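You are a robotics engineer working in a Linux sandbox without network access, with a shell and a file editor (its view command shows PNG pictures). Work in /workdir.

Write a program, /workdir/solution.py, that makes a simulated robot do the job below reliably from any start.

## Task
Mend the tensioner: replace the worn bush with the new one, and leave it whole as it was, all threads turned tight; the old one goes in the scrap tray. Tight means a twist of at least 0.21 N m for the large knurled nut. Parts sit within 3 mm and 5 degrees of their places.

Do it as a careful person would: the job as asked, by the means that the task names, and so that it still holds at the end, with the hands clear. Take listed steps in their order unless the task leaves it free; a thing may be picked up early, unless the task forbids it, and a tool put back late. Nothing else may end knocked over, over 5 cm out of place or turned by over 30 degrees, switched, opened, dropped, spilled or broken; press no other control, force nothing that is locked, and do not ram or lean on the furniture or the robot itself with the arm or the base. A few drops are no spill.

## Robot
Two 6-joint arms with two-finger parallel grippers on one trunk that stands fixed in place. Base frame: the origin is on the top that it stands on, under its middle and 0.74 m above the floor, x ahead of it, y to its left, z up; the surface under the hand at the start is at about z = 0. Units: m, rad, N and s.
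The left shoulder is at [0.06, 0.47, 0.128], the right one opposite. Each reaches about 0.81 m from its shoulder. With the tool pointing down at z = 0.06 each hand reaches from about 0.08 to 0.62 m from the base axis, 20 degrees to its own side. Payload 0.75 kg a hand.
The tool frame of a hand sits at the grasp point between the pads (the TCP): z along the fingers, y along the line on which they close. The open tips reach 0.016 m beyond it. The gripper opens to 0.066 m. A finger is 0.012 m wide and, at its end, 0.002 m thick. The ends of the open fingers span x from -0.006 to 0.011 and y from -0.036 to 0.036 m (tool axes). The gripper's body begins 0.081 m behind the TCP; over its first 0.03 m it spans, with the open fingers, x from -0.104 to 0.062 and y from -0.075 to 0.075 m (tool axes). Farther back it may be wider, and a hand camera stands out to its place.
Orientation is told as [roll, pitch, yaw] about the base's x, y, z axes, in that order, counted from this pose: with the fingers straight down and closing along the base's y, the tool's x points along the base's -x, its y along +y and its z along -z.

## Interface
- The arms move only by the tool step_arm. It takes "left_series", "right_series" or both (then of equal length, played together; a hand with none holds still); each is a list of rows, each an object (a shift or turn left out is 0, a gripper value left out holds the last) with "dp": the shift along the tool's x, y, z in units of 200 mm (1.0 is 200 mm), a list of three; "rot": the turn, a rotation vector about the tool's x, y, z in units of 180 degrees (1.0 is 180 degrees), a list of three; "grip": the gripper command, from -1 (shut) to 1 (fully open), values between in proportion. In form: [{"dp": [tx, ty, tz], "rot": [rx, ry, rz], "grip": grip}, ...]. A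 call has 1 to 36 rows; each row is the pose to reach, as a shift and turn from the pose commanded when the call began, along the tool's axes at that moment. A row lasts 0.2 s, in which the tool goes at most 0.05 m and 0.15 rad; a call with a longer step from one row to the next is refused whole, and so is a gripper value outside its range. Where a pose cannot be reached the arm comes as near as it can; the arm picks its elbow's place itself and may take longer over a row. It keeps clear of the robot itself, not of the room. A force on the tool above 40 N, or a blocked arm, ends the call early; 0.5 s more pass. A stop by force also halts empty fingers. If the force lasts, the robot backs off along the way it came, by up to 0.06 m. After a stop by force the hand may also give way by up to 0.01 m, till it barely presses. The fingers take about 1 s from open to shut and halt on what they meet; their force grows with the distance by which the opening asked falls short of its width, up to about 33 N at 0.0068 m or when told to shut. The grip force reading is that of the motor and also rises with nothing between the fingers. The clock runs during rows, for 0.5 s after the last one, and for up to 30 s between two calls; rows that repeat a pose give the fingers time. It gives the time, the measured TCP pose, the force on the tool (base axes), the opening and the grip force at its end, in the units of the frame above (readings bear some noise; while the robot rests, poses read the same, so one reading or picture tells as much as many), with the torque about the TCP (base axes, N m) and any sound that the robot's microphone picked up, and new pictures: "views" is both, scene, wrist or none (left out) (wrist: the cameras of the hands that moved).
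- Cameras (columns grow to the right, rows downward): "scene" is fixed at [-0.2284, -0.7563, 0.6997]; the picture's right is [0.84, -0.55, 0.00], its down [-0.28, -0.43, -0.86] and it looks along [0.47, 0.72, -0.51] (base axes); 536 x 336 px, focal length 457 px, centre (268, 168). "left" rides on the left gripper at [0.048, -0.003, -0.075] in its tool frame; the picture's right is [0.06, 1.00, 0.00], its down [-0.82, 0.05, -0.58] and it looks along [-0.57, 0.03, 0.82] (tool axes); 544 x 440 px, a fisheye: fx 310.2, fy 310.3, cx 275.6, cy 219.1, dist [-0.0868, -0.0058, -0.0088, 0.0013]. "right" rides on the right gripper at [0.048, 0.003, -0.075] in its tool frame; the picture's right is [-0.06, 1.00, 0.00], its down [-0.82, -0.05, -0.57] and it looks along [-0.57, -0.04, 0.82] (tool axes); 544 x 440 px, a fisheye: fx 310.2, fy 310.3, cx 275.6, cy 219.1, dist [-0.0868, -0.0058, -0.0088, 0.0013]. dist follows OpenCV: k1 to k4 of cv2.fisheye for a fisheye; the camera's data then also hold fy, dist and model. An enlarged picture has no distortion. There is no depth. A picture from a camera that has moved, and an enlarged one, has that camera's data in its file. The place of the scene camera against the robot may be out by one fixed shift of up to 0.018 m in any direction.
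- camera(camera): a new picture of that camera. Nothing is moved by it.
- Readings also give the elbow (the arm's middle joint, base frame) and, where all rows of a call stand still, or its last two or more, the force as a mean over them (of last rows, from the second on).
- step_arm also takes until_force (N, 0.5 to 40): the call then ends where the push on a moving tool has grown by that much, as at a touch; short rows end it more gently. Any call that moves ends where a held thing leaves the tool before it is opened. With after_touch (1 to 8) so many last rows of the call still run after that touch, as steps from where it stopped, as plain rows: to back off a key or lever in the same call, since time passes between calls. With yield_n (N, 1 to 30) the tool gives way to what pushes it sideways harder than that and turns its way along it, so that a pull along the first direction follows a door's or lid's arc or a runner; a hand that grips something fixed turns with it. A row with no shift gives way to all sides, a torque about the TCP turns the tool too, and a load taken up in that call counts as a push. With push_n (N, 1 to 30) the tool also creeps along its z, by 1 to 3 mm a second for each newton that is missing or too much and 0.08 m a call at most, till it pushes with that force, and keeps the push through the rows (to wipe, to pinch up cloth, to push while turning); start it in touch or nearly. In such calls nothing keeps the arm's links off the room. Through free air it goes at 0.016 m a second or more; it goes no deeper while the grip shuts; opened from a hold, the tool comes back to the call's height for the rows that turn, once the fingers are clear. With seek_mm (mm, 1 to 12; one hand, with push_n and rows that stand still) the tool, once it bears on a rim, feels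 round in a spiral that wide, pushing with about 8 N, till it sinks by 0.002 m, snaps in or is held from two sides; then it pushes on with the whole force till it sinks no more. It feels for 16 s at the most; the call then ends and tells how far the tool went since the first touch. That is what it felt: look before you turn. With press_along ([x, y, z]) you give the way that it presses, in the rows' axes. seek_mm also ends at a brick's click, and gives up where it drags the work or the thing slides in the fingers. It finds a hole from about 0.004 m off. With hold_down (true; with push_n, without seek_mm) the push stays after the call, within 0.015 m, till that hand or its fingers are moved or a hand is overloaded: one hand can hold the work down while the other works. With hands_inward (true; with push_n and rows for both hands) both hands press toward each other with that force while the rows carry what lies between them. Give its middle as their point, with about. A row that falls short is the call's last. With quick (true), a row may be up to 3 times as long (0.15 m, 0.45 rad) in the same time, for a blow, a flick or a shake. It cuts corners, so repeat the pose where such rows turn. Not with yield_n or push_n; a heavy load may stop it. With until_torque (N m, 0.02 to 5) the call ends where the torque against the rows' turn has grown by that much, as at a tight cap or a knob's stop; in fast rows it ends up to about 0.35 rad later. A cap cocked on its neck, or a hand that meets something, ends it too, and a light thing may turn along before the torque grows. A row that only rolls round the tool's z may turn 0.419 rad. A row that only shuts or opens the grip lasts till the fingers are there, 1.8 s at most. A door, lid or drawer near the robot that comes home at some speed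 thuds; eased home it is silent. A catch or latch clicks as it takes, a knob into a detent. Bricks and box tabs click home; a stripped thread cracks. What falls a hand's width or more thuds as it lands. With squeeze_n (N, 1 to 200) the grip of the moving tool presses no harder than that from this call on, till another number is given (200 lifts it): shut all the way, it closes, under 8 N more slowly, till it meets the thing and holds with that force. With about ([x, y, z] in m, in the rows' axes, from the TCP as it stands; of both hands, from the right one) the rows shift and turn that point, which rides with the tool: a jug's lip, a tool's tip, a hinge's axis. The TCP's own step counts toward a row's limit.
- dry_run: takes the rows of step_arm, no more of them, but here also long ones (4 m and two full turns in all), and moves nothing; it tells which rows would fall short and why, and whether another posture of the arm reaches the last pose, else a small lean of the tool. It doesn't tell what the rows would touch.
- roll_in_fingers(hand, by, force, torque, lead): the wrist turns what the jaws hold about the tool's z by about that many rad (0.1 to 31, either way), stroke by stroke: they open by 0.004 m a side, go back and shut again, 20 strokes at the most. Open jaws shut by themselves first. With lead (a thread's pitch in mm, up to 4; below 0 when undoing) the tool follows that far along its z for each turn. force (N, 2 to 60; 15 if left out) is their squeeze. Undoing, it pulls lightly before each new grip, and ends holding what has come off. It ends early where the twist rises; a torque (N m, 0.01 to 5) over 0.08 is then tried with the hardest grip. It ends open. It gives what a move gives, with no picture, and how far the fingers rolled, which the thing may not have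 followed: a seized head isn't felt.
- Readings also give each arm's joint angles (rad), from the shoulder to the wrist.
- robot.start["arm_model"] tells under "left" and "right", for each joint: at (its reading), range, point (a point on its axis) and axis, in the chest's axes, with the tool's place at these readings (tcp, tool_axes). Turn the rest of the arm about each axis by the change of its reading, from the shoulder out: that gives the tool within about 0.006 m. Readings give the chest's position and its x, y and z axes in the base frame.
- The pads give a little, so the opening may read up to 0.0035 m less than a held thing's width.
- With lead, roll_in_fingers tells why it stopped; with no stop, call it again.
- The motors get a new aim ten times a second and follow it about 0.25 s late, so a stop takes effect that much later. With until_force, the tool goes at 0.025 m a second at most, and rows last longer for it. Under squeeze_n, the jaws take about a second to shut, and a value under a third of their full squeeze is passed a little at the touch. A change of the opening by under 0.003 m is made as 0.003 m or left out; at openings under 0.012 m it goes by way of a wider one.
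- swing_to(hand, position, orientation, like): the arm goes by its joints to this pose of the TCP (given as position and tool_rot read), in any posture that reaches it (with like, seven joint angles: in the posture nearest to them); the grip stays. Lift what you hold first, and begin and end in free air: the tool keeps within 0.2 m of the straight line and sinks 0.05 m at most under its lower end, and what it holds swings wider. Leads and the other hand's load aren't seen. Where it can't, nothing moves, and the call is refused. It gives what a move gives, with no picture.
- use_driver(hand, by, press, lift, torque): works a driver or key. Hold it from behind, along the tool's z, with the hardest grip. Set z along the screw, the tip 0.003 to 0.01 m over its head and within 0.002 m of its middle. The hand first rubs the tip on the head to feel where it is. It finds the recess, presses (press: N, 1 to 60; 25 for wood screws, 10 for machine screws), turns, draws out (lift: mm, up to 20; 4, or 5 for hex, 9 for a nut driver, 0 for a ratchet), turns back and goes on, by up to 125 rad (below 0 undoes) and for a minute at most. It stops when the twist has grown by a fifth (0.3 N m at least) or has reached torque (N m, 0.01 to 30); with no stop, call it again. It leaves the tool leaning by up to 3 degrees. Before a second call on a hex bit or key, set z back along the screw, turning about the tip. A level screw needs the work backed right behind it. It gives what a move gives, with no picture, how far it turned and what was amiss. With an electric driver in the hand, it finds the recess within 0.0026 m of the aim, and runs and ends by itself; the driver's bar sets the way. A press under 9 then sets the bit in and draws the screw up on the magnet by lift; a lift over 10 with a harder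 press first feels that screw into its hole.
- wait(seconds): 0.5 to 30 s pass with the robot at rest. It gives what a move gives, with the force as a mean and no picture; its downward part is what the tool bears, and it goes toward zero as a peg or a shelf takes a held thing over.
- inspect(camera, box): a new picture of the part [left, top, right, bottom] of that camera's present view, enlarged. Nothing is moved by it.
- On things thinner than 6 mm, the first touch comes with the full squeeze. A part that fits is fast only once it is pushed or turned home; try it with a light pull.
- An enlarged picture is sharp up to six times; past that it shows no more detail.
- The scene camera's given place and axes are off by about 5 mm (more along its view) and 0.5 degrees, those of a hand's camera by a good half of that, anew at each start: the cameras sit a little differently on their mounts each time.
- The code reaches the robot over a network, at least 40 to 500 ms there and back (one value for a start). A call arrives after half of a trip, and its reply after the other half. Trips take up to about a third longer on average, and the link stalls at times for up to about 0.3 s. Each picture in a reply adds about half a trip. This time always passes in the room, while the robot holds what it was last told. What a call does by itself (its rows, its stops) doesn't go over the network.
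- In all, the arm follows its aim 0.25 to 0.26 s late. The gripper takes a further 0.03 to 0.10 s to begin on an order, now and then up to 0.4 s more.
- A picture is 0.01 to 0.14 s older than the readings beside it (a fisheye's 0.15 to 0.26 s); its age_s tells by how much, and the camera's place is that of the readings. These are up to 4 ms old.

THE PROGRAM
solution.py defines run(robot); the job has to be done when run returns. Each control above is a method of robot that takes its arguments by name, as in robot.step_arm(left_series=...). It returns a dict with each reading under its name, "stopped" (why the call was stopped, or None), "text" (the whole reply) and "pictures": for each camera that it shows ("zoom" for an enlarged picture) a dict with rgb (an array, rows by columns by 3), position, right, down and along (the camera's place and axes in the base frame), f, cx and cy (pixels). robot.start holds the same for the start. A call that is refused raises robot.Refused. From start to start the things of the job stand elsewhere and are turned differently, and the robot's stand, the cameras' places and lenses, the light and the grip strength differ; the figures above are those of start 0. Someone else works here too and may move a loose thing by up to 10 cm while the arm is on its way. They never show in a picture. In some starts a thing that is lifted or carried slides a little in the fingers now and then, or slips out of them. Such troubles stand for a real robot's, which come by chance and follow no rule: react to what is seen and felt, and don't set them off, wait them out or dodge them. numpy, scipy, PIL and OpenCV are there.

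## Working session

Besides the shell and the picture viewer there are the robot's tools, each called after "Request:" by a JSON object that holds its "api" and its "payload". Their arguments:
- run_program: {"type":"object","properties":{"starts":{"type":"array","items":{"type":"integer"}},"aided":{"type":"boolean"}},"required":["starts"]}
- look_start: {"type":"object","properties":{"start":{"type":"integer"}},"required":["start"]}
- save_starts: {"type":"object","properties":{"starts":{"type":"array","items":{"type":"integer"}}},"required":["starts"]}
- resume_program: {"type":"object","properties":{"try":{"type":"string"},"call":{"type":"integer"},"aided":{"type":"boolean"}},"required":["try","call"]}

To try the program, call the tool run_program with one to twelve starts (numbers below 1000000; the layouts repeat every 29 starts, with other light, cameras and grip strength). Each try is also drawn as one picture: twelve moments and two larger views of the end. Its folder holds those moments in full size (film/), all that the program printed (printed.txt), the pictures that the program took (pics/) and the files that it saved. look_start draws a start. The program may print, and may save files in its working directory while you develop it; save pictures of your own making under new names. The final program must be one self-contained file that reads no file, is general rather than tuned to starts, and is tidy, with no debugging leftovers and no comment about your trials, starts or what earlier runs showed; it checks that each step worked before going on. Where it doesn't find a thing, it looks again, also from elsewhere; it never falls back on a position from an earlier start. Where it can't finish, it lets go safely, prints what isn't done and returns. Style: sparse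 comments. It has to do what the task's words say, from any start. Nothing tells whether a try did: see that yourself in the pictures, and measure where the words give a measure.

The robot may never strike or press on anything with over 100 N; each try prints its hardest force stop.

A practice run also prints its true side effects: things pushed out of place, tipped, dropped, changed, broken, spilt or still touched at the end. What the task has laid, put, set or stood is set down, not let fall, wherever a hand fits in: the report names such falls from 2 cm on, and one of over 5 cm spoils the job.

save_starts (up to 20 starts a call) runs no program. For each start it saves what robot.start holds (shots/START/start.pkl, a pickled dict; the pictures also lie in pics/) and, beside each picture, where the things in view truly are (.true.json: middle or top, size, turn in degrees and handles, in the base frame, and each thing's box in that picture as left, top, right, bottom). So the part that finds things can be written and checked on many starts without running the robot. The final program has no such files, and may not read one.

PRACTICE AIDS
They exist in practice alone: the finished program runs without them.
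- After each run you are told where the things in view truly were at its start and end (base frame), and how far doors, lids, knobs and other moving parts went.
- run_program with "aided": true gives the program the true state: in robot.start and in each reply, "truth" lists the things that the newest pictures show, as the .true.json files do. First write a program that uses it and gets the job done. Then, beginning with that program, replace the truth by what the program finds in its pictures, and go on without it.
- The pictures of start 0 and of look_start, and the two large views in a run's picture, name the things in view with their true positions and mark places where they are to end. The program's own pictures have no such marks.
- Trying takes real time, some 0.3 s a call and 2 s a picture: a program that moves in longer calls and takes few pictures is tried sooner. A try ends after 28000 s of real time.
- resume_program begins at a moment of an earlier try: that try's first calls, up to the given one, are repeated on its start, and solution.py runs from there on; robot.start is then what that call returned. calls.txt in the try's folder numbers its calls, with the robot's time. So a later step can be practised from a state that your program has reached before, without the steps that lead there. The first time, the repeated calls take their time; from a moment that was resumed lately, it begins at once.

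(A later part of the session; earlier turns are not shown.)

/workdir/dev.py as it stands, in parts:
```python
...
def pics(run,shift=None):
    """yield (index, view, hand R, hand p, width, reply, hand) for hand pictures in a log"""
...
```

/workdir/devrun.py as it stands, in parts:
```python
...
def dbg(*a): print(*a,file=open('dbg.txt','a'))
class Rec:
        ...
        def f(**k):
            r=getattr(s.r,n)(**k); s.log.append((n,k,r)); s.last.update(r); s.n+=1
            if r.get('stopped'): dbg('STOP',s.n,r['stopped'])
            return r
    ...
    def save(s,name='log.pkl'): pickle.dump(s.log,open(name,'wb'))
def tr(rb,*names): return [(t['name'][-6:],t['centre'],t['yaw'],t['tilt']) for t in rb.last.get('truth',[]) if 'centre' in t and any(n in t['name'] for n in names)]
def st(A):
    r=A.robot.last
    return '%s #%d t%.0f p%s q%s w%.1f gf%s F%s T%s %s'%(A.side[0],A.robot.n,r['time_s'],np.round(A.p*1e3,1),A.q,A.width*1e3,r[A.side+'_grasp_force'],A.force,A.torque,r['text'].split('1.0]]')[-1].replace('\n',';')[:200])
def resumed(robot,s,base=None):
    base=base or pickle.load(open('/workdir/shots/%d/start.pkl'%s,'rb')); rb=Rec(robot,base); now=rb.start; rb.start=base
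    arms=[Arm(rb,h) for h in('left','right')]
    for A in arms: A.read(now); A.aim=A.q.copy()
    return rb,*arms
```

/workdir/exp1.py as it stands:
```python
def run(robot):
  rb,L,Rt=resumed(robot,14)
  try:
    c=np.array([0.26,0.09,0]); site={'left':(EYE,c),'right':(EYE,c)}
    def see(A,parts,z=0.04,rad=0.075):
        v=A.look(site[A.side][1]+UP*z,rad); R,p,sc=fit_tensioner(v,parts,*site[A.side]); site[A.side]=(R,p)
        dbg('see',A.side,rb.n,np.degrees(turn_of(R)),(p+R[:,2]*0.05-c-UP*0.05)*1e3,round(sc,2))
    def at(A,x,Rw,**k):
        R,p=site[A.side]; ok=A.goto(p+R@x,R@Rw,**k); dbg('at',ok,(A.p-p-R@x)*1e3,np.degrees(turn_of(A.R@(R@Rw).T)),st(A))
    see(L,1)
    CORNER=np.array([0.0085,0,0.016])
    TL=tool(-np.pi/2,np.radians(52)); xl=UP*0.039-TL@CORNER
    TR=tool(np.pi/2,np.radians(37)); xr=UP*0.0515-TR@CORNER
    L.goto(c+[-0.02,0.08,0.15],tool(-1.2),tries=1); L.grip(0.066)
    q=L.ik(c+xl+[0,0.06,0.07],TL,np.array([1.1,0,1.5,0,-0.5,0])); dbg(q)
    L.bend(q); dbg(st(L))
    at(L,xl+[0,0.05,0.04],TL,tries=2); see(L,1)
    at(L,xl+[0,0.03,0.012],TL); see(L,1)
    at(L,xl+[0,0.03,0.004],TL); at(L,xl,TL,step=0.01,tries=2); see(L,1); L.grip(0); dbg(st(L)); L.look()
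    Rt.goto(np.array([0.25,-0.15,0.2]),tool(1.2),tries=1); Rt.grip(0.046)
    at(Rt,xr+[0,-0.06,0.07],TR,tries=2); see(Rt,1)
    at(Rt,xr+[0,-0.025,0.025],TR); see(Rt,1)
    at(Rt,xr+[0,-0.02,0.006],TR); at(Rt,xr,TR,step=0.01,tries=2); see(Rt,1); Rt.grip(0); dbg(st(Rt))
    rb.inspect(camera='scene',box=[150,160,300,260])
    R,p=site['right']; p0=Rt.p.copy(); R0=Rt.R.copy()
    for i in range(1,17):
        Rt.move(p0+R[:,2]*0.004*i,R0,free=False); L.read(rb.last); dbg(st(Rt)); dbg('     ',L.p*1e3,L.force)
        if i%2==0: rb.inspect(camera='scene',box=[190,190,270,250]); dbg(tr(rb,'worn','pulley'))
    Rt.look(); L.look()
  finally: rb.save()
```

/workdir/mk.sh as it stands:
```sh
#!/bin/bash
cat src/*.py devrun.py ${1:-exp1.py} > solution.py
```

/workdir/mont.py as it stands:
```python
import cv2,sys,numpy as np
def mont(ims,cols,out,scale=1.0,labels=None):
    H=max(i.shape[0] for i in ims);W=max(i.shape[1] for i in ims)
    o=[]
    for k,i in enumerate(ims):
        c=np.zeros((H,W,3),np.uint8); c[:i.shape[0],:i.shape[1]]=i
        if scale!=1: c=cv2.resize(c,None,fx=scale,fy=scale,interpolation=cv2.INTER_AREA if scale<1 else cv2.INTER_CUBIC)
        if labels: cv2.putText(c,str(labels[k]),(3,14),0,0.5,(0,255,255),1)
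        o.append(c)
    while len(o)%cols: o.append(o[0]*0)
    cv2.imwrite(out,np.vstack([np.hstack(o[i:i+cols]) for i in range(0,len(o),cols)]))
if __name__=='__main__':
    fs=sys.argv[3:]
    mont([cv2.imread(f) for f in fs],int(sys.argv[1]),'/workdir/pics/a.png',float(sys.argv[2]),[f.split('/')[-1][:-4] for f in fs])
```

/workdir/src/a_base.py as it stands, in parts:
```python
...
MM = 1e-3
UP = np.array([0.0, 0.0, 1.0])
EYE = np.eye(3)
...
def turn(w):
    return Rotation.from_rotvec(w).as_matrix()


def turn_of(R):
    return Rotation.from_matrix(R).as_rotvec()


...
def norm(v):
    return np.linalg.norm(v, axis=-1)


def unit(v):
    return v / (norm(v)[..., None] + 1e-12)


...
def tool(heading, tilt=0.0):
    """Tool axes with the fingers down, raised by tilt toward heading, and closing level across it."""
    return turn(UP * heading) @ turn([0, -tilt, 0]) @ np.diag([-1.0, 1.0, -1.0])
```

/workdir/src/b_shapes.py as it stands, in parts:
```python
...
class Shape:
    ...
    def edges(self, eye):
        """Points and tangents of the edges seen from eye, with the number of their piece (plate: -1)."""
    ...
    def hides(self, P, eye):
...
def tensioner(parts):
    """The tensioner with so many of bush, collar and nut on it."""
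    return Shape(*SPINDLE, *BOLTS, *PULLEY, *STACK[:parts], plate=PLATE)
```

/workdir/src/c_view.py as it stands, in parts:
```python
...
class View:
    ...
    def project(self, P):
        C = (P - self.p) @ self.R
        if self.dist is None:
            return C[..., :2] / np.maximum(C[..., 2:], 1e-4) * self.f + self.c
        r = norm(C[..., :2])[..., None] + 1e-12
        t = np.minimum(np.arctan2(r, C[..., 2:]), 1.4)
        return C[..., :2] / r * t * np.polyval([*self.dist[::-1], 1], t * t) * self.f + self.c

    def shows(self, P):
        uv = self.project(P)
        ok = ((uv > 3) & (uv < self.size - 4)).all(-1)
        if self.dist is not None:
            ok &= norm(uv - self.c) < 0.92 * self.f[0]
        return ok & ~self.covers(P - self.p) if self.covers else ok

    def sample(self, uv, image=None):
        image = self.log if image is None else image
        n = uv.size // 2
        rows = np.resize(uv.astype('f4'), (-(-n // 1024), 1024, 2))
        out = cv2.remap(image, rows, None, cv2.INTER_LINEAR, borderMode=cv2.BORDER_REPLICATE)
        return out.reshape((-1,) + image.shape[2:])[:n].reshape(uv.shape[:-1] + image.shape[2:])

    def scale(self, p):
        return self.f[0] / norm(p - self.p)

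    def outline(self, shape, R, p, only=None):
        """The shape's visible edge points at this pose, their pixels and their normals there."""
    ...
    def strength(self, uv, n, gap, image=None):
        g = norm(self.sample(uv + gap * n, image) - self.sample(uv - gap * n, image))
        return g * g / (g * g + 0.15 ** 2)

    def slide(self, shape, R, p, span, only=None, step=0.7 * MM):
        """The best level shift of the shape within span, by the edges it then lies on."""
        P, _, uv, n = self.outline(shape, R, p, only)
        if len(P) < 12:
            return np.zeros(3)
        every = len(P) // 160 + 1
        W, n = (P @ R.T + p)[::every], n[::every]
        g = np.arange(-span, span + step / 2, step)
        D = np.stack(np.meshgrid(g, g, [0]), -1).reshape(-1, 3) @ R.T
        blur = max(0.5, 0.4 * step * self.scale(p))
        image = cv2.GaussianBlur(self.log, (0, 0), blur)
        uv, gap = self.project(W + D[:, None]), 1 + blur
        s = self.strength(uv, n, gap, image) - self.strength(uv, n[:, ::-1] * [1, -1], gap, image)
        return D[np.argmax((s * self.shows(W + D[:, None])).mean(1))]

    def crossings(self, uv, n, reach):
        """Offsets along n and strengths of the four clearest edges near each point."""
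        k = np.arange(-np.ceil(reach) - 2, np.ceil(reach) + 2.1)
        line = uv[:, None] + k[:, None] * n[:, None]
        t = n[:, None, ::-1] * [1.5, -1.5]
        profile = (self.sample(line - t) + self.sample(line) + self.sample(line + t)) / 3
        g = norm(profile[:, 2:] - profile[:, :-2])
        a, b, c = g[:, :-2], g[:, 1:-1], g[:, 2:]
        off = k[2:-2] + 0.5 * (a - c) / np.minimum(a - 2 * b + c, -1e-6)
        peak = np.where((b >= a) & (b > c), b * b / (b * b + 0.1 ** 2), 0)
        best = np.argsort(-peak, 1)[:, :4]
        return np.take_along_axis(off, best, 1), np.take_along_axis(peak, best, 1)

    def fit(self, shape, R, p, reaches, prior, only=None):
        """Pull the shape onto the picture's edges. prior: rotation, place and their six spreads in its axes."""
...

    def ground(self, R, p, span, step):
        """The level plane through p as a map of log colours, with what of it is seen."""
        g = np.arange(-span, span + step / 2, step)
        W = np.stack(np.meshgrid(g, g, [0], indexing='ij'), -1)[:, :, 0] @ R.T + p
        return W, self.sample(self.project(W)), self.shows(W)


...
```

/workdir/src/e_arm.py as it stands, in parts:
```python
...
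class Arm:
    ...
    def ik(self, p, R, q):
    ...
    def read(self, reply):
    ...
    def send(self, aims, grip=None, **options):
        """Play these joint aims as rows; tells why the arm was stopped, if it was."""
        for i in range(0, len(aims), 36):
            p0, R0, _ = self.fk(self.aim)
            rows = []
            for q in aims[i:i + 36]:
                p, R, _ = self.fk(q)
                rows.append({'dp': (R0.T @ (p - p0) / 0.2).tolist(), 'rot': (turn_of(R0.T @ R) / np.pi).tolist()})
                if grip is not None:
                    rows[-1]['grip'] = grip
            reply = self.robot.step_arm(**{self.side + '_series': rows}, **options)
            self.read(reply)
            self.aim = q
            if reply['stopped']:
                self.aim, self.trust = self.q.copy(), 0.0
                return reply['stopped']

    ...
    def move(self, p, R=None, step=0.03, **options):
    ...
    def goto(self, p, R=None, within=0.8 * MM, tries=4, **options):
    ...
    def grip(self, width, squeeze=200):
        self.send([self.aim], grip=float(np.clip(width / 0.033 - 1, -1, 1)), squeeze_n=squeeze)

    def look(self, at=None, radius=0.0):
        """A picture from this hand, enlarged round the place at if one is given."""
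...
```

View /workdir/pics/a.png

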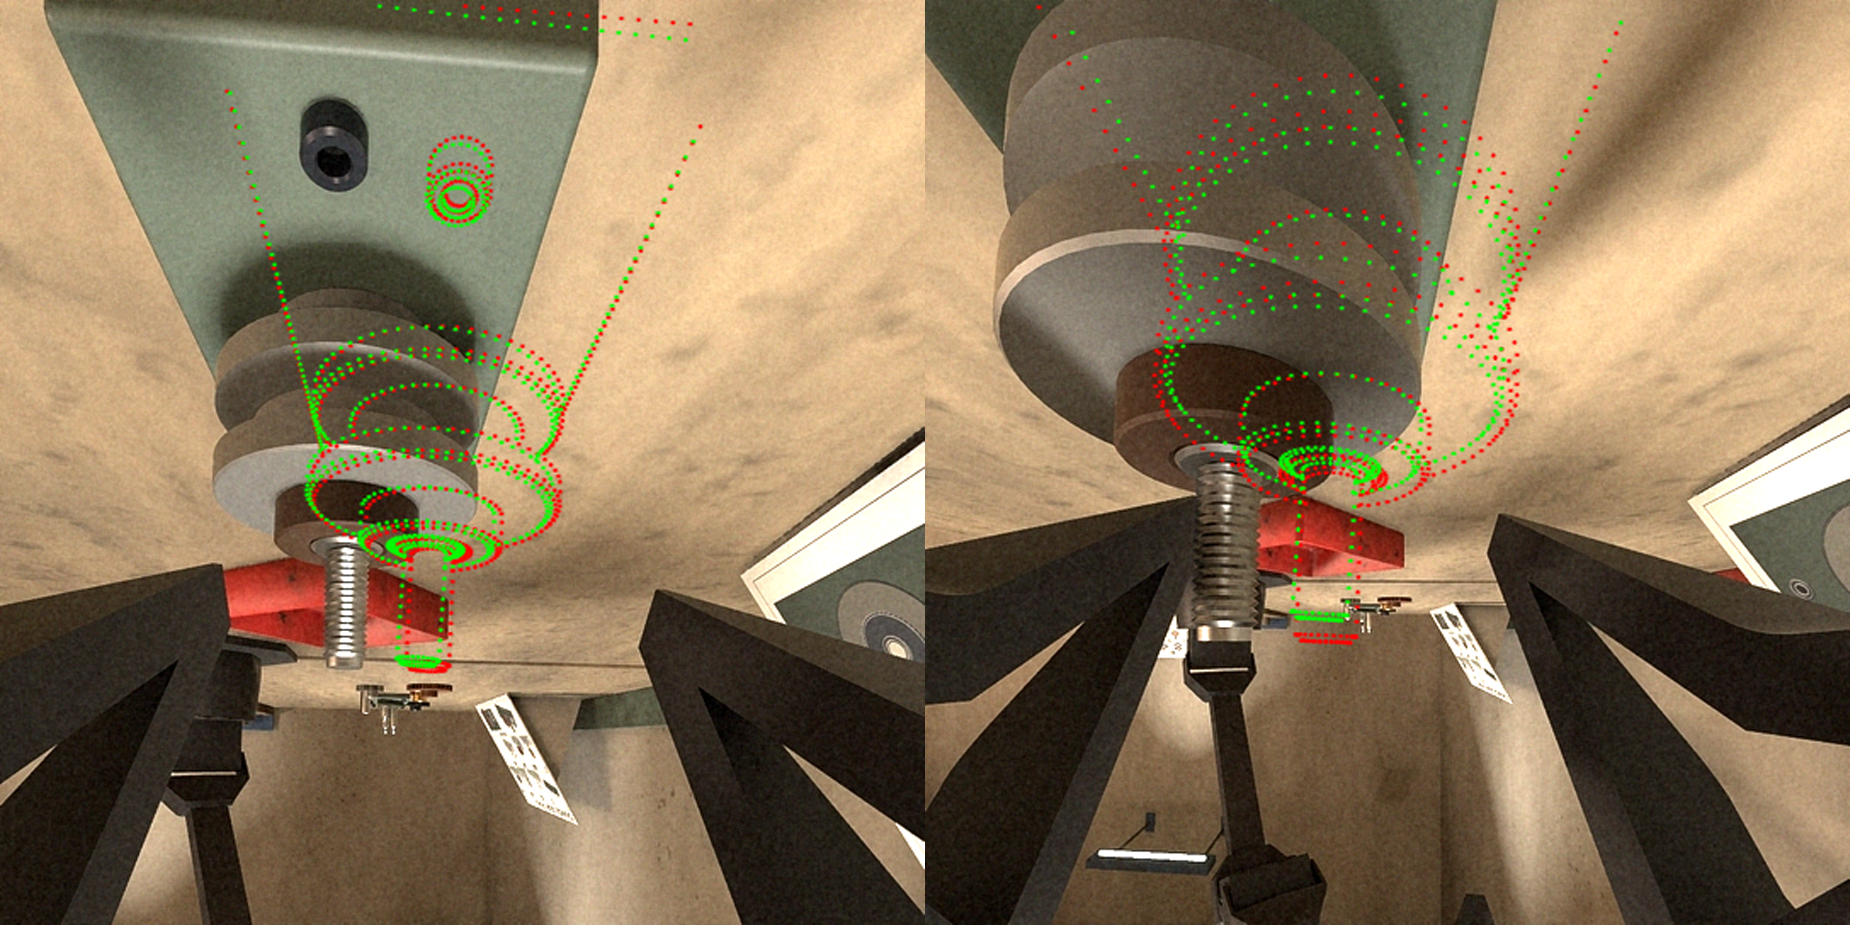

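```bash
cd /workdir
python3 - <<'E'
s=open('src/c_view.py').read()
a=s.index("    def slide("); b=s.index("    def crossings(")
s=s[:a]+'''    def slide(self, shape, R, p, shifts, step, only=None):
        """For each shift, how well the shape then lies on the picture's edges."""
        P, _, uv, n = self.outline(shape, R, p, only)
        if len(P) < 12:
            return np.zeros(len(shifts))
        every = len(P) // 120 + 1
        W, n = (P @ R.T + p)[::every] + shifts[:, None], n[::every]
        blur = max(0.5, 0.4 * step * self.scale(p))
        image, uv, gap = cv2.GaussianBlur(self.log, (0, 0), blur), self.project(W), 1 + blur
        s = self.strength(uv, n, gap, image) - self.strength(uv, n[:, ::-1] * [1, -1], gap, image)
        return (s * self.shows(W)).mean(1)

    def across(self, p, span, step, depths=(0,)):
        """Shifts of p across the line of sight, at these depths along it."""
        z = unit(p - self.p)
        x = unit(np.cross(self.R[:, 1], z))
        return grid(span, step, depths) @ np.array([x, np.cross(z, x), z])

'''+s[b:]
a=s.index("    def ground(")
s=s[:a]+'''

def grid(span, step, heights=(0,)):
    g = np.arange(-span, span + step / 2, step)
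    return np.stack(np.meshgrid(g, g, heights), -1).reshape(-1, 3)


def match_hue(view, hue, inside, outside, shifts):
    """For each shift, how well the points inside have the hue and the points outside do not."""
    score = 0.0
    for P, sign in ((inside, 0.5), (outside, -0.5)):
        W = P + shifts[:, None]
        score = score + sign * (view.sample(view.project(W), hue) * view.shows(W)).sum(1) / max(len(P), 1)
    return score


def greenness(view):
    g = view.log[..., 1] - view.log[..., 0]
    return np.clip((g - np.percentile(g[view.log.mean(2) > 3.6], 30) - 0.2) / 0.08, -1, 1).astype('f4')


def fit_tensioner(view, parts, R, p):
    """The tensioner's pose in a hand's picture, from a guess good to some centimetres and degrees."""
    shape, green, G = tensioner(parts), greenness(view), grid(0.075, 0.0075, [0.012])
    rim = np.maximum(abs(G[:, 0]) - 0.035, abs(G[:, 1]) - 0.06)
    R1, p1 = R, p
    for span, step, yaws in ((0.05, 0.005, [0]), (0.008, 0.002, np.radians([-8, -4, 0, 4, 8]))):
        on = (rim < -MM) & ~shape.hides(G, R.T @ (view.p - p1))
        off = ~on & (rim < 0.012) & (abs(rim) > MM)
        D, Rs = grid(span, step) @ R.T, [R @ turn(UP * yaw) for yaw in yaws]
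        score = np.array([match_hue(view, green, G[on] @ r.T + p1, G[off] @ r.T + p1, D) for r in Rs])
        i, j = np.unravel_index(score.argmax(), score.shape)
        R1, p1 = Rs[i], p1 + D[j]
    prior = (R, p, [0.03, 0.03, 0.015, 0.06, 0.06, 0.06])
    R2, p2, _ = view.fit(shape, R1, p1, [6, 4, 2], prior, lambda k: k < 0)
    tries = []
    for Rs, ps in ((R, p), (R1, p1), (R2, p2)):
        D = view.across(ps + UP * 0.05, 0.012, 1.5 * MM, np.arange(-12, 13, 6) * MM)
        d = D[np.argmax(view.slide(shape, Rs, ps, D, 1.5 * MM, lambda k: (k >= 0) & (k != 2) & (k != 3)))]
        tries.append((Rs, ps + d))
    lean = turn(np.cross(R2[:, 2], d) / 0.04)
    tries += [(R, p), (R2, p2), (lean @ R2, p2 + 0.012 * (R2 - lean @ R2)[:, 2])]
    R1, p1, _ = max((view.fit(shape, *t, [4, 2.5, 1.2], prior) for t in tries), key=lambda f: f[2])
    return view.fit(shape, R1, p1, [2, 1, 0.6], prior)


'''
open('src/c_view.py','w').write(s)
E
cat > t2.py <<'E'
from dev import *
rng=np.random.default_rng(0); c=np.array([0.26,0.09,0])
def test(v,parts,lab,n=6):
    R0,p0,s0=max((fit_tensioner(v,parts,turn(rng.normal(size=3)*0.02*(k>0)),c+rng.normal(size=3)*[.01,.01,.004]*(k>0)) for k in range(3)),key=lambda f:f[2])
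    o=[]; t=time.time()
    for k in range(n):
        R,p,s=fit_tensioner(v,parts,turn(rng.uniform(-1,1,3)*0.07)@R0,p0+rng.uniform(-1,1,3)*[.025,.025,.01])
        o.append('%.1f/%.1f/%.2f'%(norm(p+R[:,2]*.05-p0-R0[:,2]*.05)*1e3,np.degrees(norm(turn_of(R@R0.T))),s))
    print(lab,'F' if v.dist else 'Z',np.degrees(turn_of(R0)),(p0+R0[:,2]*.05-c-UP*.05)*1e3,round(s0,2),*o,'%.1fs'%((time.time()-t)/n))
for i,v,R,p,w,r,h in pics('012_start14'):
    if i in(1,7,11,24,28): test(v,1,i)
for i,v,R,p,w,r,h in pics('010_start14'):
    if i in(50,51,57,58): test(v,2,i)
    if i in(103,104,110,111): test(v,1,i)
for run in('006_start18','006_start1'):
  for k,(i,v,R,p,w,r,h) in enumerate(pics(run)):
    if k%4==0: test(v,3,(i,np.round((p-c)*1e3)),4)
E
python3 t2.py
```

```text
1 Z [-1.16 -1.3  -1.59] [-0.46 -6.15 -1.3 ] 0.63 0.0/0.0/0.63 0.0/0.0/0.63 0.0/0.0/0.63 0.0/0.0/0.63 0.0/0.0/0.63 0.0/0.0/0.63 0.2s
7 Z [ 0.06  0.72 -3.64] [-20.04   1.28   0.8 ] 0.49 0.3/0.8/0.46 0.0/0.0/0.49 0.0/0.0/0.49 4.4/1.4/0.35 0.1/0.2/0.48 0.0/0.0/0.49 0.2s
11 Z [ 0.12  0.32 -2.05] [-15.49   3.36  -0.13] 0.48 0.0/0.0/0.48 0.0/0.0/0.48 0.6/1.3/0.42 17.5/5.3/0.20 0.1/1.2/0.45 0.0/0.0/0.48 0.2s
24 Z [-1.    2.01 -0.31] [-0.05 -1.67 -1.44] 0.47 0.0/0.1/0.47 0.1/0.0/0.47 0.1/0.0/0.47 0.0/0.1/0.47 0.1/0.1/0.47 0.1/0.0/0.47 0.2s
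28 Z [-0.79  1.39 -1.01] [ 0.25 -1.85 -0.46] 0.51 0.0/0.0/0.51 0.0/0.0/0.51 0.4/3.2/0.45 3.9/2.9/0.42 0.0/0.0/0.51 0.0/0.0/0.51 0.2sTraceback (most recent call last):
  File "/workdir/t2.py", line 13, in <module>
    if i in(50,51,57,58): test(v,2,i)
                          ~~~~^^^^^^^
  File "/workdir/t2.py", line 9, in test
    print(lab,'F' if v.dist else 'Z',np.degrees(turn_of(R0)),(p0+R0[:,2]*.05-c-UP*.05)*1e3,round(s0,2),*o,'%.1fs'%((time.time()-t)/n))
                     ^^^^^^
ValueError: The truth value of an array with more than one element is ambiguous. Use a.any() or a.all()
```

```bash
cd /workdir; sed -i "s/'F' if v.dist else/'F' if v.dist is not None else/" t2.py; python3 t2.py 2>&1 | tail -n +6
```

```text
50 F [-1.19 -1.73 -1.89] [-0.56 -5.95 -1.94] 0.6 0.0/0.0/0.60 0.0/0.0/0.60 0.0/0.0/0.60 0.0/0.0/0.60 0.0/0.0/0.60 0.0/0.0/0.60 0.3s
51 Z [-1.25 -1.7  -1.62] [-0.45 -5.98 -1.37] 0.59 0.0/0.0/0.59 0.0/0.0/0.59 0.0/0.0/0.59 0.0/0.0/0.59 0.0/0.0/0.59 0.0/0.0/0.59 0.2s
57 F [-1.08 -1.4  -1.69] [-1.49 -5.1  -1.78] 0.6 11.4/4.5/0.30 0.0/0.0/0.60 0.0/0.0/0.60 0.0/0.0/0.60 0.0/0.0/0.60 0.0/0.0/0.60 0.3s
58 Z [-1.25 -1.75 -1.65] [-1.38 -5.09 -1.32] 0.56 0.0/0.0/0.56 0.0/0.0/0.56 0.0/0.0/0.56 0.0/0.0/0.56 0.5/1.1/0.42 0.0/0.0/0.56 0.2s
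103 F [-1.03 -1.74 -2.04] [-0.79 -6.09 -1.37] 0.56 0.0/0.0/0.56 0.0/0.0/0.56 0.0/0.0/0.56 0.0/0.0/0.56 0.0/0.0/0.56 0.0/0.0/0.56 0.3s
104 Z [-1.27 -1.69 -1.6 ] [-0.67 -6.19 -1.38] 0.55 0.0/0.0/0.55 0.0/0.0/0.55 0.0/0.0/0.55 0.0/0.0/0.55 0.0/0.0/0.55 0.0/0.0/0.55 0.2s
110 F [-1.   -1.32 -2.02] [-1.77 -4.86 -1.46] 0.62 10.4/1.5/0.22 0.0/0.0/0.62 0.0/0.0/0.62 0.0/0.0/0.61 0.0/0.1/0.62 10.8/2.6/0.20 0.3s
111 Z [-1.21 -1.49 -1.9 ] [-1.62 -4.87 -1.16] 0.52 25.8/2.7/0.21 0.0/0.1/0.54 0.0/0.3/0.55 0.0/0.2/0.51 4.9/4.5/0.20 15.8/6.2/0.20 0.2s
(7, array([ -1.,   0., 220.])) F [ 0.61 -0.64  2.95] [-0.01  3.1  -0.05] 0.5 0.0/0.0/0.50 0.0/0.0/0.50 0.0/0.0/0.50 0.0/0.0/0.50 0.3s
(35, array([  0.,  -0., 120.])) F [0.47 0.74 2.11] [-0.13  2.7  -1.61] 0.5 0.3/1.3/0.50 0.3/1.3/0.50 0.3/1.3/0.50 0.3/1.3/0.50 0.3s
(63, array([  3.,   4., 199.])) F [-0.16  0.83  1.97] [-0.53  3.05 -0.68] 0.46 0.0/0.0/0.46 0.5/1.8/0.45 1.3/0.3/0.46 2.8/2.0/0.45 0.3s
(91, array([ -1.,  41., 120.])) F [ 0.3  -0.1   3.69] [ 2.03  2.51 -1.64] 0.5 0.1/0.1/0.49 0.1/0.0/0.50 0.0/0.0/0.50 0.0/0.0/0.50 0.3s
(119, array([  1.,   1., 139.])) F [-0.09 -0.12  3.09] [ 0.29  2.51 -1.61] 0.51 0.0/0.0/0.51 0.0/0.0/0.51 0.1/0.0/0.51 0.0/0.1/0.51 0.3s
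(7, array([  1.,   1., 220.])) F [-0.94 -0.44 -0.02] [-2.76 -4.41  1.42] 0.55 0.0/0.0/0.55 0.0/0.0/0.55 0.0/0.0/0.55 0.0/0.0/0.55 0.3s
(35, array([  0.,   0., 119.])) F [-0.49  0.55 -0.71] [-1.38 -3.73 -0.15] 0.53 0.0/0.0/0.53 0.0/0.0/0.53 0.0/0.0/0.53 0.0/0.0/0.53 0.3s
(63, array([ -1.,   0., 200.])) F [-0.59  0.45 -0.49] [-1.92 -4.06  0.16] 0.52 0.1/0.0/0.52 0.1/0.0/0.52 0.0/0.1/0.52 0.0/0.0/0.52 0.3s
(91, array([ -1.,  40., 121.])) F [-0.66 -0.41 -0.01] [-1.12 -3.68  0.58] 0.56 0.0/0.0/0.56 0.0/0.0/0.56 0.0/0.0/0.56 0.0/0.0/0.56 0.3s
(119, array([ -1.,  -1., 138.])) F [-0.31 -0.21 -0.26] [-1.69 -3.66  0.79] 0.57 0.0/0.0/0.57 0.0/0.0/0.57 0.0/0.0/0.57 0.0/0.0/0.57 0.3s
```

```bash
cd /workdir; python3 - <<'E'
s=open('src/e_arm.py').read()
s=s.replace("""            self.aim = q
            if reply""","""            self.aim = q if abs(q - self.q).max() < 0.15 else self.ik(p, R, self.q)
            if reply""")
open('src/e_arm.py','w').write(s)
s=open('exp1.py').read()
s=s.replace("v=A.look(site[A.side][1]+UP*z,rad);","v=A.look();").replace("round(sc,2))\n","round(sc,2)); assert sc>0.38\n").replace("st(A))\n    see(L,1)","st(A)); assert ok\n    see(L,1)")
s=s.replace("at(L,xl+[0,0.05,0.04],TL,tries=2); see(L,1)","see(L,1); at(L,xl+[0,0.05,0.04],TL,tries=2); see(L,1)")
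s=s.replace("Rt.look(); L.look()","Rt.look(); L.look(); L.look(L.p,0.05); Rt.look(Rt.p,0.03)")
open('exp1.py','w').write(s)
E
./mk.sh
```

```text
(no output)
```

Request:
{"api": "resume_program", "payload": {"try": "runs/010_start14", "call": 124, "aided": true}}

```text
start 14: the program ran to its end; ended at 201 s after 61 calls; force stops 5, the hardest at 56 N; side effects: jockey wheel is still touched; picture: runs/013_start14/film.png
truly, at the start (base frame, m): jockey pulley middle [0.26, 0.09, 0.037], turned -90.0 degrees; new bush middle [0.161, 0.098, 0.017], turned 56.0 degrees; steel end collar middle [0.26, 0.09, 0.065], turned -90.0 degrees; large knurled nut middle [0.26, 0.09, 0.077], turned -90.0 degrees; worn bush middle [0.26, 0.09, 0.043], turned -90.0 degrees; scrap tray top [0.233, -0.179, 0.004], turned -55.0 degrees; scrap tray middle [0.233, -0.179, 0.015], turned -55.0 degrees; leaflet middle [0.518, 0.124, 0.133], turned -78.0 degrees; axle grease tin middle [0.65, 0.56, 0.035], turned -5.0 degrees
truly, at the end (base frame, m): jockey pulley middle [0.26, 0.09, 0.037], turned -89.0 degrees; new bush middle [0.161, 0.098, 0.017], turned 56.0 degrees; steel end collar middle [0.203, 0.232, 0.005], turned -90.0 degrees; large knurled nut middle [0.278, 0.216, 0.007], turned 119.0 degrees; worn bush middle [0.26, 0.09, 0.043], turned -89.0 degrees; scrap tray top [0.233, -0.179, 0.004], turned -55.0 degrees; leaflet middle [0.518, 0.124, 0.133], turned -78.0 degrees; scrap tray middle [0.233, -0.179, 0.015], turned -55.0 degrees
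```

```bash
cd /workdir; d=$(ls -d runs/* | tail -1); cut -c1-200 $d/dbg.txt; python3 mont.py 5 0.7 $(ls $d/pics/*.png | tail -n +4)
```

```text
see left 1 [-1.05 -1.68 -2.08] [-0.59 -6.1  -1.18] 0.57
[ 0.66 -0.14  2.37 -1.86 -0.71  1.28]
l #4 t155 p[259.4 157.7 127. ] q[ 0.66 -0.15  2.38 -1.86 -0.7   1.28] w65.6 gf0.0 F[ 4.8 -4.7 -2.6] T[-0.01 -0.01  0.16] 
see left 5 [-0.55  0.66 -2.19] [-22.02   3.47  -0.96] 0.5
at True [-0.11  0.32 -0.74] [ 0.14  0.13 -0.  ] l #6 t156 p[240.6 151.5  93.3] q[ 0.71 -0.07  2.44 -1.69 -0.68  1.07] w65.6 gf0.1 F[ 0.1 -0.5  3.4] T[ 0.1  -0.15  0.09] 
see left 7 [ 0.17 -0.16 -3.05] [-20.79   0.54   0.43] 0.48
at True [-0.35  0.45  0.24] [-0.07  0.03 -0.25] l #9 t159 p[240.8 128.3  68.3] q[ 0.77  0.05  2.4  -1.55 -0.63  0.93] w65.6 gf0.0 F[ 0.6 -1.9 -5. ] T[ 0.12 -0.12  0.06] 
see left 10 [-0.1   0.36 -3.46] [-18.7    0.43   1.84] 0.43
at True [ 0.86 -0.76  0.75] [ 0.15 -0.18 -0.02] l #14 t163 p[244.5 127.   62.1] q[ 0.76  0.09  2.39 -1.54 -0.65  0.9 ] w65.6 gf0.1 F[ 0.2 -0.9 -6.1] T[ 0.   -0.02  0.05] 
at True [ 0.05  0.2  -1.12] [0.05 0.21 0.01] l #15 t164 p[241.8  98.   56.3] q[ 0.84  0.15  2.33 -1.47 -0.6   0.9 ] w65.6 gf0.0 F[-3.   5.   2.3] T[-0.12  0.02 -0.22] 
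see left 16 [-0.12  0.21 -3.51] [-16.6    0.88   1.61] 0.41
l #17 t166 p[243.4  98.1  56.4] q[ 0.84  0.15  2.33 -1.47 -0.6   0.9 ] w57.2 gf32.6 F[-2.6  9.4  5.8] T[-0.21  0.23 -0.09] 
at True [-0.1  -0.68 -2.02] [-0.06 -0.11  0.17] r #22 t174 p[259.9  26.5 137.4] q[ 1.08  0.29  1.62  0.46  0.7  -0.77] w46.0 gf0.1 F[-3.5 -7.5  0.1] T[-0.04  0.09  0.08] 
see right 23 [ 0.79  0.93 -0.93] [ 0.21 -4.56 -1.84] 0.5
at True [ 0.09 -0.46 -0.96] [-0.07  0.15  0.14] r #26 t178 p[260.6  56.5  91.2] q[ 1.11  0.43  1.57  0.52  0.6  -0.8 ] w46.0 gf0.0 F[ 3.7  9.7 -3. ] T[ 0.01 -0.09  0.  ] 
see right 27 [-1.17  1.18 -1.25] [ 0.85 -3.32 -1.51] 0.5
at True [-0.21 -0.43 -0.18] [-0.15 -0.15  0.01] r #28 t179 p[260.7  63.9  74.2] q[ 1.12  0.48  1.53  0.46  0.6  -0.74] w46.0 gf0.0 F[-3.7 -8.1  0.7] T[ 0.    0.05 -0.03] 
at True [-0.13  0.46  0.23] [0.03 0.   0.05] r #30 t182 p[261.1  84.7  68.2] q[ 1.14  0.55  1.44  0.44  0.62 -0.7 ] w46.0 gf0.0 F[ 4.2  9.2 -0.1] T[-0.19  0.07  0.06] 
see right 31 [-1.51  1.34 -1.52] [ 1.18 -3.01 -1.52] 0.52
r #32 t183 p[260.4  84.9  68.2] q[ 1.14  0.55  1.44  0.46  0.62 -0.71] w30.8 gf32.7 F[ 4.5 10.1 -0.5] T[-0.19 -0.06  0.04] 
r #34 t184 p[260.3  85.2  68.4] q[ 1.14  0.55  1.44  0.46  0.62 -0.71] w30.8 gf32.7 F[  0.8   5.6 -10.3] T[ 0.26 -0.22 -0.13] 
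      [243.76  97.6   56.36] [-3.6  5.5  5. ]
r #35 t185 p[260.5  84.6  69. ] q[ 1.14  0.55  1.43  0.44  0.63 -0.7 ] w30.8 gf33.2 F[ -0.9   4.4 -13.1] T[ 0.34 -0.13 -0.09] 
      [243.65  97.58  56.33] [-5.1  8.4  5.1]
[('pulley', [0.26, 0.09, 0.037], -89.0, 0), ('n bush', [0.26, 0.09, 0.043], -89.0, 0)]
r #37 t186 p[260.5  84.   69.4] q[ 1.14  0.55  1.43  0.43  0.64 -0.69] w30.8 gf33.0 F[  0.7   5.6 -13.2] T[ 0.33 -0.15 -0.05] 
      [243.44  97.53  56.45] [-3.9  7.9  6.5]
r #38 t187 p[260.5  83.5  70.2] q[ 1.14  0.55  1.43  0.43  0.65 -0.69] w30.8 gf33.0 F[  2.4   9.1 -15.6] T[ 0.27 -0.16 -0.1 ] 
      [243.6   97.58  56.47] [-3.7  8.9  7. ]
[('pulley', [0.26, 0.09, 0.037], -89.0, 0), ('n bush', [0.26, 0.09, 0.043], -89.0, 0)]
r #40 t188 p[260.3  83.2  70.7] q[ 1.14  0.55  1.42  0.42  0.66 -0.68] w30.4 gf33.0 F[  4.1  11.3 -19. ] T[ 0.3  -0.12 -0.1 ] 
      [243.47  97.53  56.46] [-3.7  8.7  6. ]
r #41 t189 p[260.2  82.5  72.3] q[ 1.14  0.55  1.42  0.42  0.67 -0.67] w30.4 gf33.0 F[  3.   10.5 -20.4] T[ 0.28 -0.1  -0.11] 
      [243.43  97.51  56.49] [-3.4  8.3  6.5]
[('pulley', [0.26, 0.09, 0.037], -90.0, 0), ('n bush', [0.26, 0.09, 0.043], -89.0, 1)]
STOP 43 stopped in row 2 (right hand): the held thing left the tool; the commanded pose is now the measured one
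r #43 t191 p[260.6  85.4  92.7] q[ 1.14  0.52  1.4   0.41  0.69 -0.65] w9.6 gf32.6 F[ 0.9  0.4 -0.2] T[0.09 0.26 0.11] ;stopped in row 2 (right hand): the held thing left the tool; the commanded pose 
      [243.85  97.83  56.4 ] [-2.   0.2 -0.1]
r #44 t192 p[260.4  85.2  92.8] q[ 1.14  0.52  1.39  0.4   0.69 -0.65] w9.6 gf32.9 F[ -0.9   3.8 -19.9] T[ 0.58 -0.11 -0.08] 
      [243.62  97.87  56.44] [-2.   2.   0.2]
[('pulley', [0.26, 0.09, 0.037], -89.0, 0), ('n bush', [0.26, 0.09, 0.043], -89.0, 1)]
r #46 t193 p[260.5  85.4  92.7] q[ 1.14  0.53  1.39  0.39  0.7  -0.64] w9.6 gf33.1 F[ -0.3   7.1 -23.6] T[ 0.59 -0.14 -0.12] 
      [243.6   97.91  56.47] [-1.9  1.   0.2]
r #47 t194 p[260.4  85.4  92.8] q[ 1.14  0.53  1.38  0.39  0.71 -0.63] w9.6 gf32.9 F[  1.1   9.7 -26.6] T[ 0.66 -0.15 -0.13] 
      [243.6  97.9  56.5] [-2.3  1.6  0.2]
[('pulley', [0.26, 0.09, 0.037], -89.0, 0), ('n bush', [0.26, 0.09, 0.043], -89.0, 1)]
r #49 t195 p[260.5  85.6  92.6] q[ 1.14  0.53  1.38  0.39  0.71 -0.63] w9.6 gf32.4 F[  1.7  12.6 -30.3] T[ 0.59 -0.19 -0.16] 
      [243.47  97.86  56.5 ] [-1.5  1.9 -0.4]
STOP 50 stopped in row 2 (right hand): the force on the tool passed its limit at 54 N (the readings are from after the stop); the commanded pose is now the measured one
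r #50 t196 p[260.6  85.4  92.8] q[ 1.14  0.53  1.38  0.39  0.72 -0.63] w9.6 gf32.9 F[-0.3  0.7  2.4] T[-0.18 -0.29 -0.17] ;stops so far: 1, the hardest at 54 N;stopped in row 2 (right hand): the force
      [243.63  97.75  56.41] [-1.   1.2  0.5]
[('pulley', [0.26, 0.09, 0.037], -89.0, 0), ('n bush', [0.26, 0.09, 0.043], -89.0, 0)]
STOP 52 stopped in row 2 (right hand): the force on the tool passed its limit at 48 N (the readings are from after the stop); the commanded pose is now the measured one
r #52 t197 p[260.5  85.3  92.8] q[ 1.14  0.53  1.38  0.38  0.72 -0.63] w9.6 gf32.6 F[ 0.1  0.  -0.4] T[-0.19 -0.28 -0.11] ;stops so far: 2, the hardest at 54 N;stopped in row 2 (right hand): the force
      [243.63  97.75  56.41] [-1.4 -0.7 -0.2]
STOP 53 stopped in row 3 (right hand): the force on the tool passed its limit at 54 N (the readings are from after the stop); the commanded pose is now the measured one
r #53 t198 p[260.6  85.4  92.8] q[ 1.14  0.54  1.36  0.37  0.74 -0.62] w9.6 gf32.8 F[0.7 1.9 4.1] T[-0.3  -0.21 -0.11] ;stops so far: 3, the hardest at 54 N;stopped in row 3 (right hand): the force on
      [243.53  97.69  56.47] [-0.9  1.  -0.4]
[('pulley', [0.26, 0.09, 0.037], -89.0, 0), ('n bush', [0.26, 0.09, 0.043], -89.0, 0)]
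STOP 55 stopped in row 3 (right hand): the force on the tool passed its limit at 41 N (the readings are from after the stop); the commanded pose is now the measured one
r #55 t200 p[260.8  85.4  92.8] q[ 1.14  0.54  1.36  0.37  0.74 -0.62] w9.6 gf32.8 F[-0.6 -1.  -0.1] T[-0.15 -0.31 -0.18] ;stops so far: 4, the hardest at 54 N;stopped in row 3 (right hand): the force
      [243.59  97.72  56.41] [ 0.5  1.2 -0.4]
STOP 56 stopped in row 3 (right hand): the force on the tool passed its limit at 56 N (the readings are from after the stop); the commanded pose is now the measured one
r #56 t201 p[260.6  85.5  93.2] q[ 1.14  0.54  1.35  0.37  0.75 -0.62] w9.6 gf33.4 F[-1.  -0.1  0.8] T[-0.21 -0.3  -0.16] ;stops so far: 5, the hardest at 56 N;stopped in row 3 (right hand): the force
      [243.59  97.72  56.41] [-0.3 -0.5  0.3]
[('pulley', [0.26, 0.09, 0.037], -89.0, 0), ('n bush', [0.26, 0.09, 0.043], -89.0, 0)]
```

View /workdir/pics/a.png

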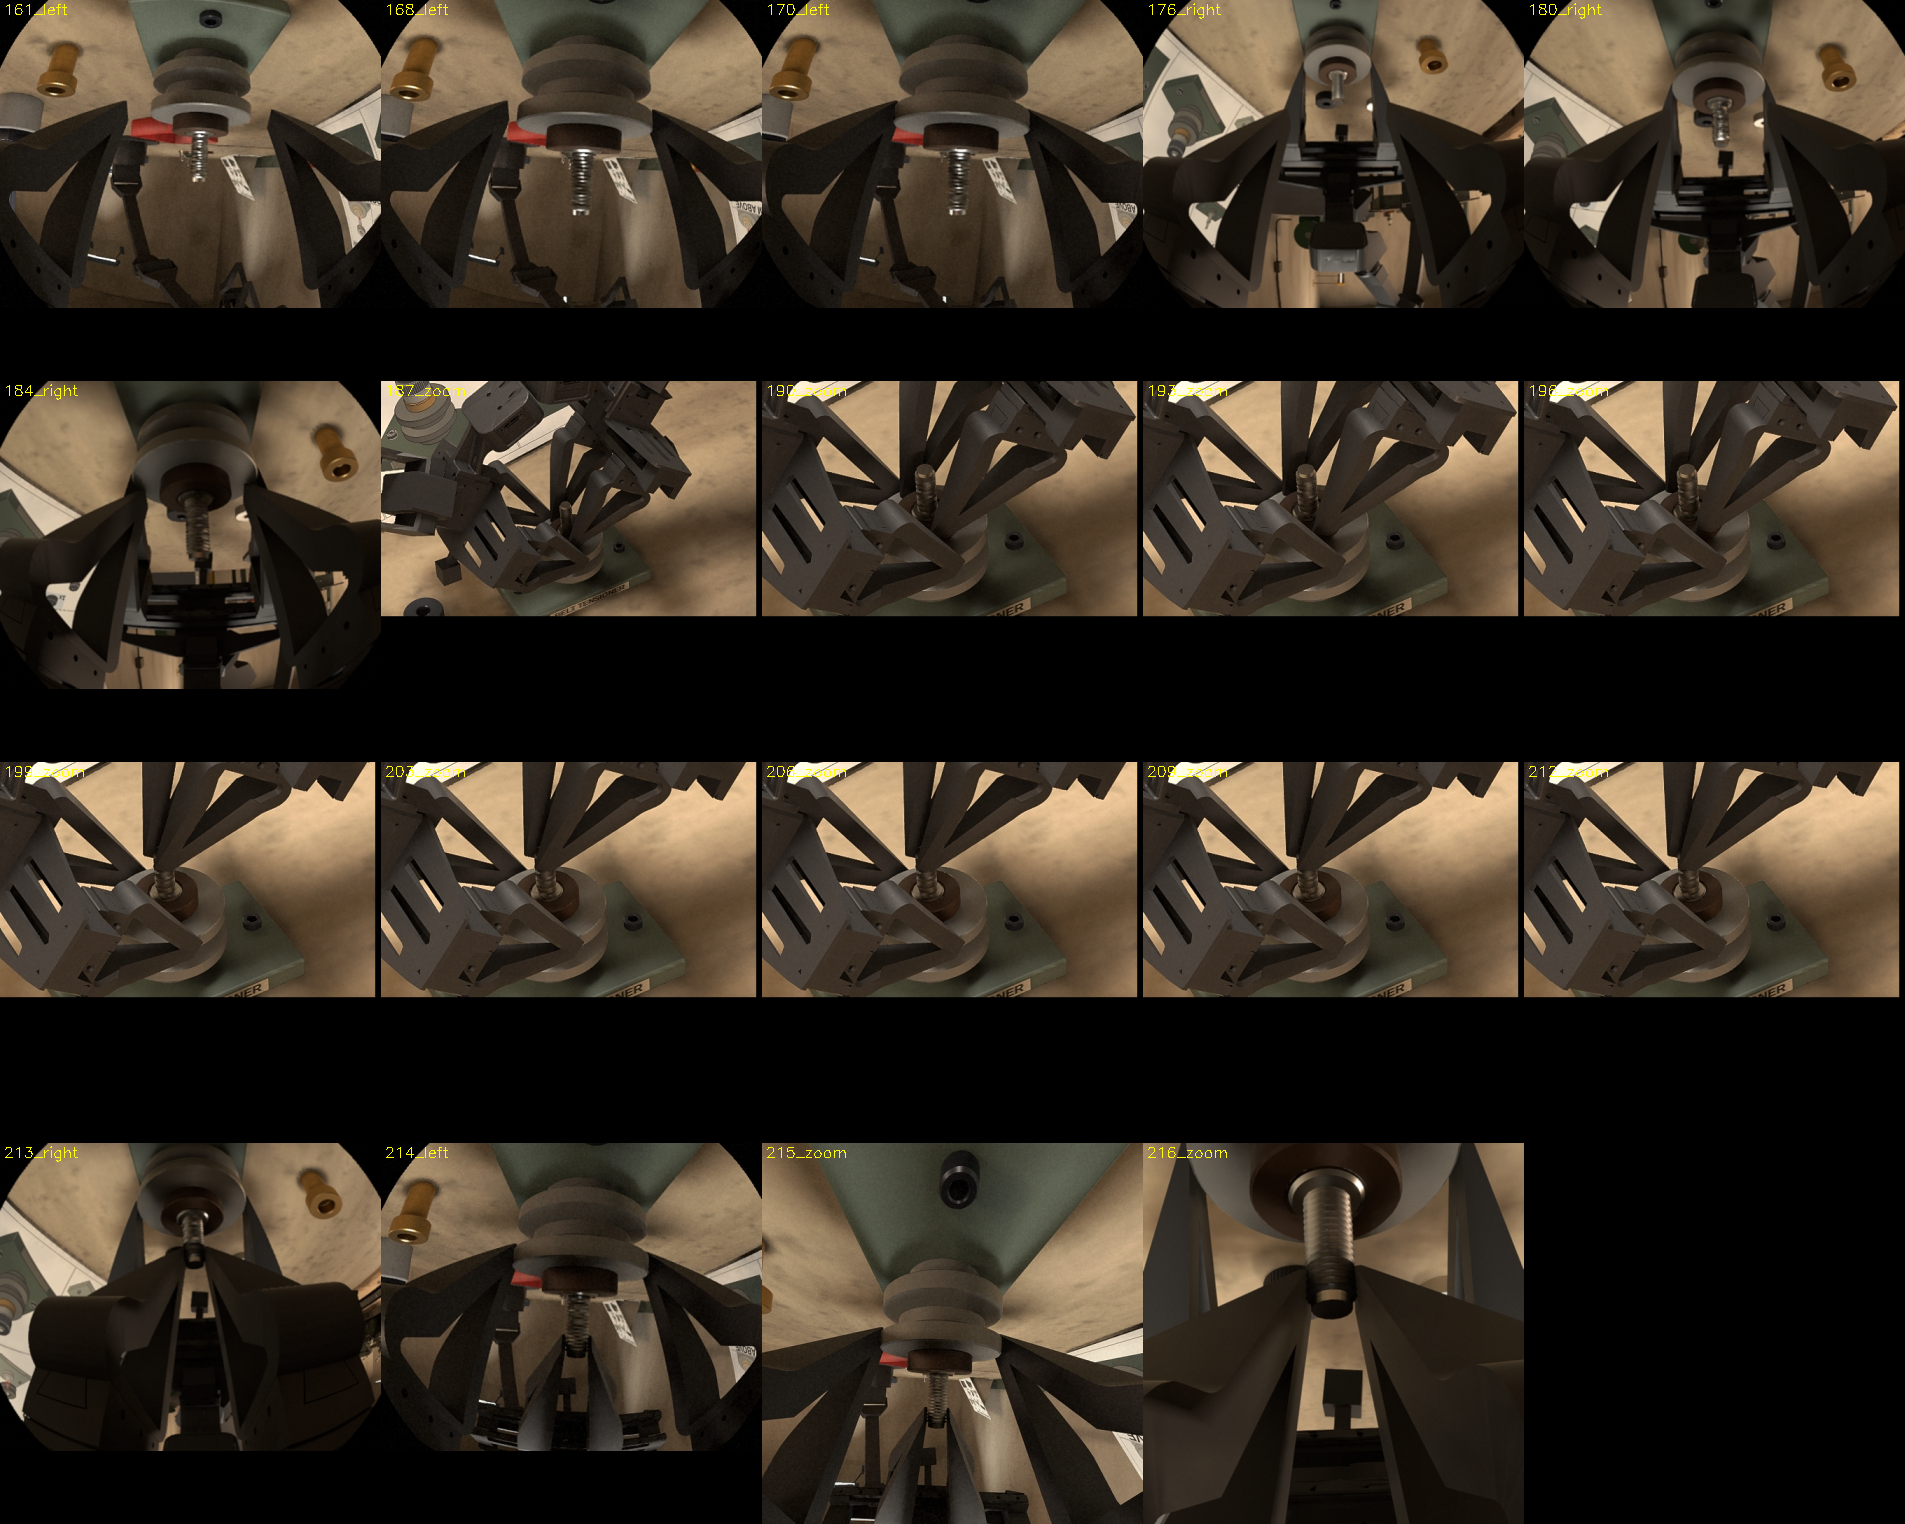

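```bash
cd /workdir; sed -n '140,160p' runs/013_start14/calls.txt | tr '\n' ';'; cat > exp1.py <<'E'
def run(robot):
  rb,L,Rt=resumed(robot,14)
  try:
    c=np.array([0.26,0.09,0]); site={'left':(EYE,c),'right':(turn(np.radians([-1.5,1.3,-1.5])),c+[0,-0.004,-0.0015])}
    def see(A,parts,z=0.04,rad=0.075):
        v=A.look(); R,p,sc=fit_tensioner(v,parts,*site[A.side]); site[A.side]=(R,p)
        dbg('see',A.side,rb.n,np.degrees(turn_of(R)),(p+R[:,2]*0.05-c-UP*0.05)*1e3,round(sc,2)); assert sc>0.38
    def at(A,x,Rw,**k):
        R,p=site[A.side]; ok=A.goto(p+R@x,R@Rw,**k); dbg('at',ok,(A.p-p-R@x)*1e3,np.degrees(turn_of(A.R@(R@Rw).T)),st(A)); assert ok
    CORNER=np.array([0.0085,0,0.016])
    TR=tool(np.pi/2,np.radians(37)); xr=UP*0.0505-TR@CORNER+[0,0.004,0]
    at(Rt,xr+[0,0,0.012],TR); see(Rt,1)
    at(Rt,xr+[0,0,0.003],TR); at(Rt,xr,TR,tries=2); see(Rt,1); Rt.grip(0); dbg(st(Rt)); Rt.look(Rt.p,0.03);  L.look(L.p,0.03)
    R,p=site['right']; p0=Rt.p.copy(); R0=Rt.R.copy()
    for i in range(1,12):
        s=Rt.move(p0,R0,free=False,push=R[:,2]*3*i); L.read(rb.last); dbg(3*i,st(Rt)); dbg('     ',L.p*1e3,L.force)
        L.look(L.p,0.03); dbg(tr(rb,'worn','pulley'))
        if s or Rt.width<0.029: break
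        p0=p0+R[:,2]*((Rt.p-p0)@R[:,2])
        if Rt.p[2]>0.09: break
  finally: rb.save()
E
./mk.sh
```

```text
140 164.6 s camera;141 166.5 s step_arm;142 166.6 s camera;143 169.8 s step_arm;144 170.9 s step_arm;145 173.3 s step_arm;146 174.5 s step_arm;147 174.5 s camera;148 176.0 s step_arm;149 177.0 s step_arm;150 177.9 s step_arm;151 178.0 s camera;152 179.3 s step_arm;153 180.7 s step_arm;154 181.6 s step_arm;155 181.7 s camera;156 183.0 s step_arm;157 183.1 s inspect;158 184.1 s step_arm;159 185.0 s step_arm;160 185.1 s inspect;
```

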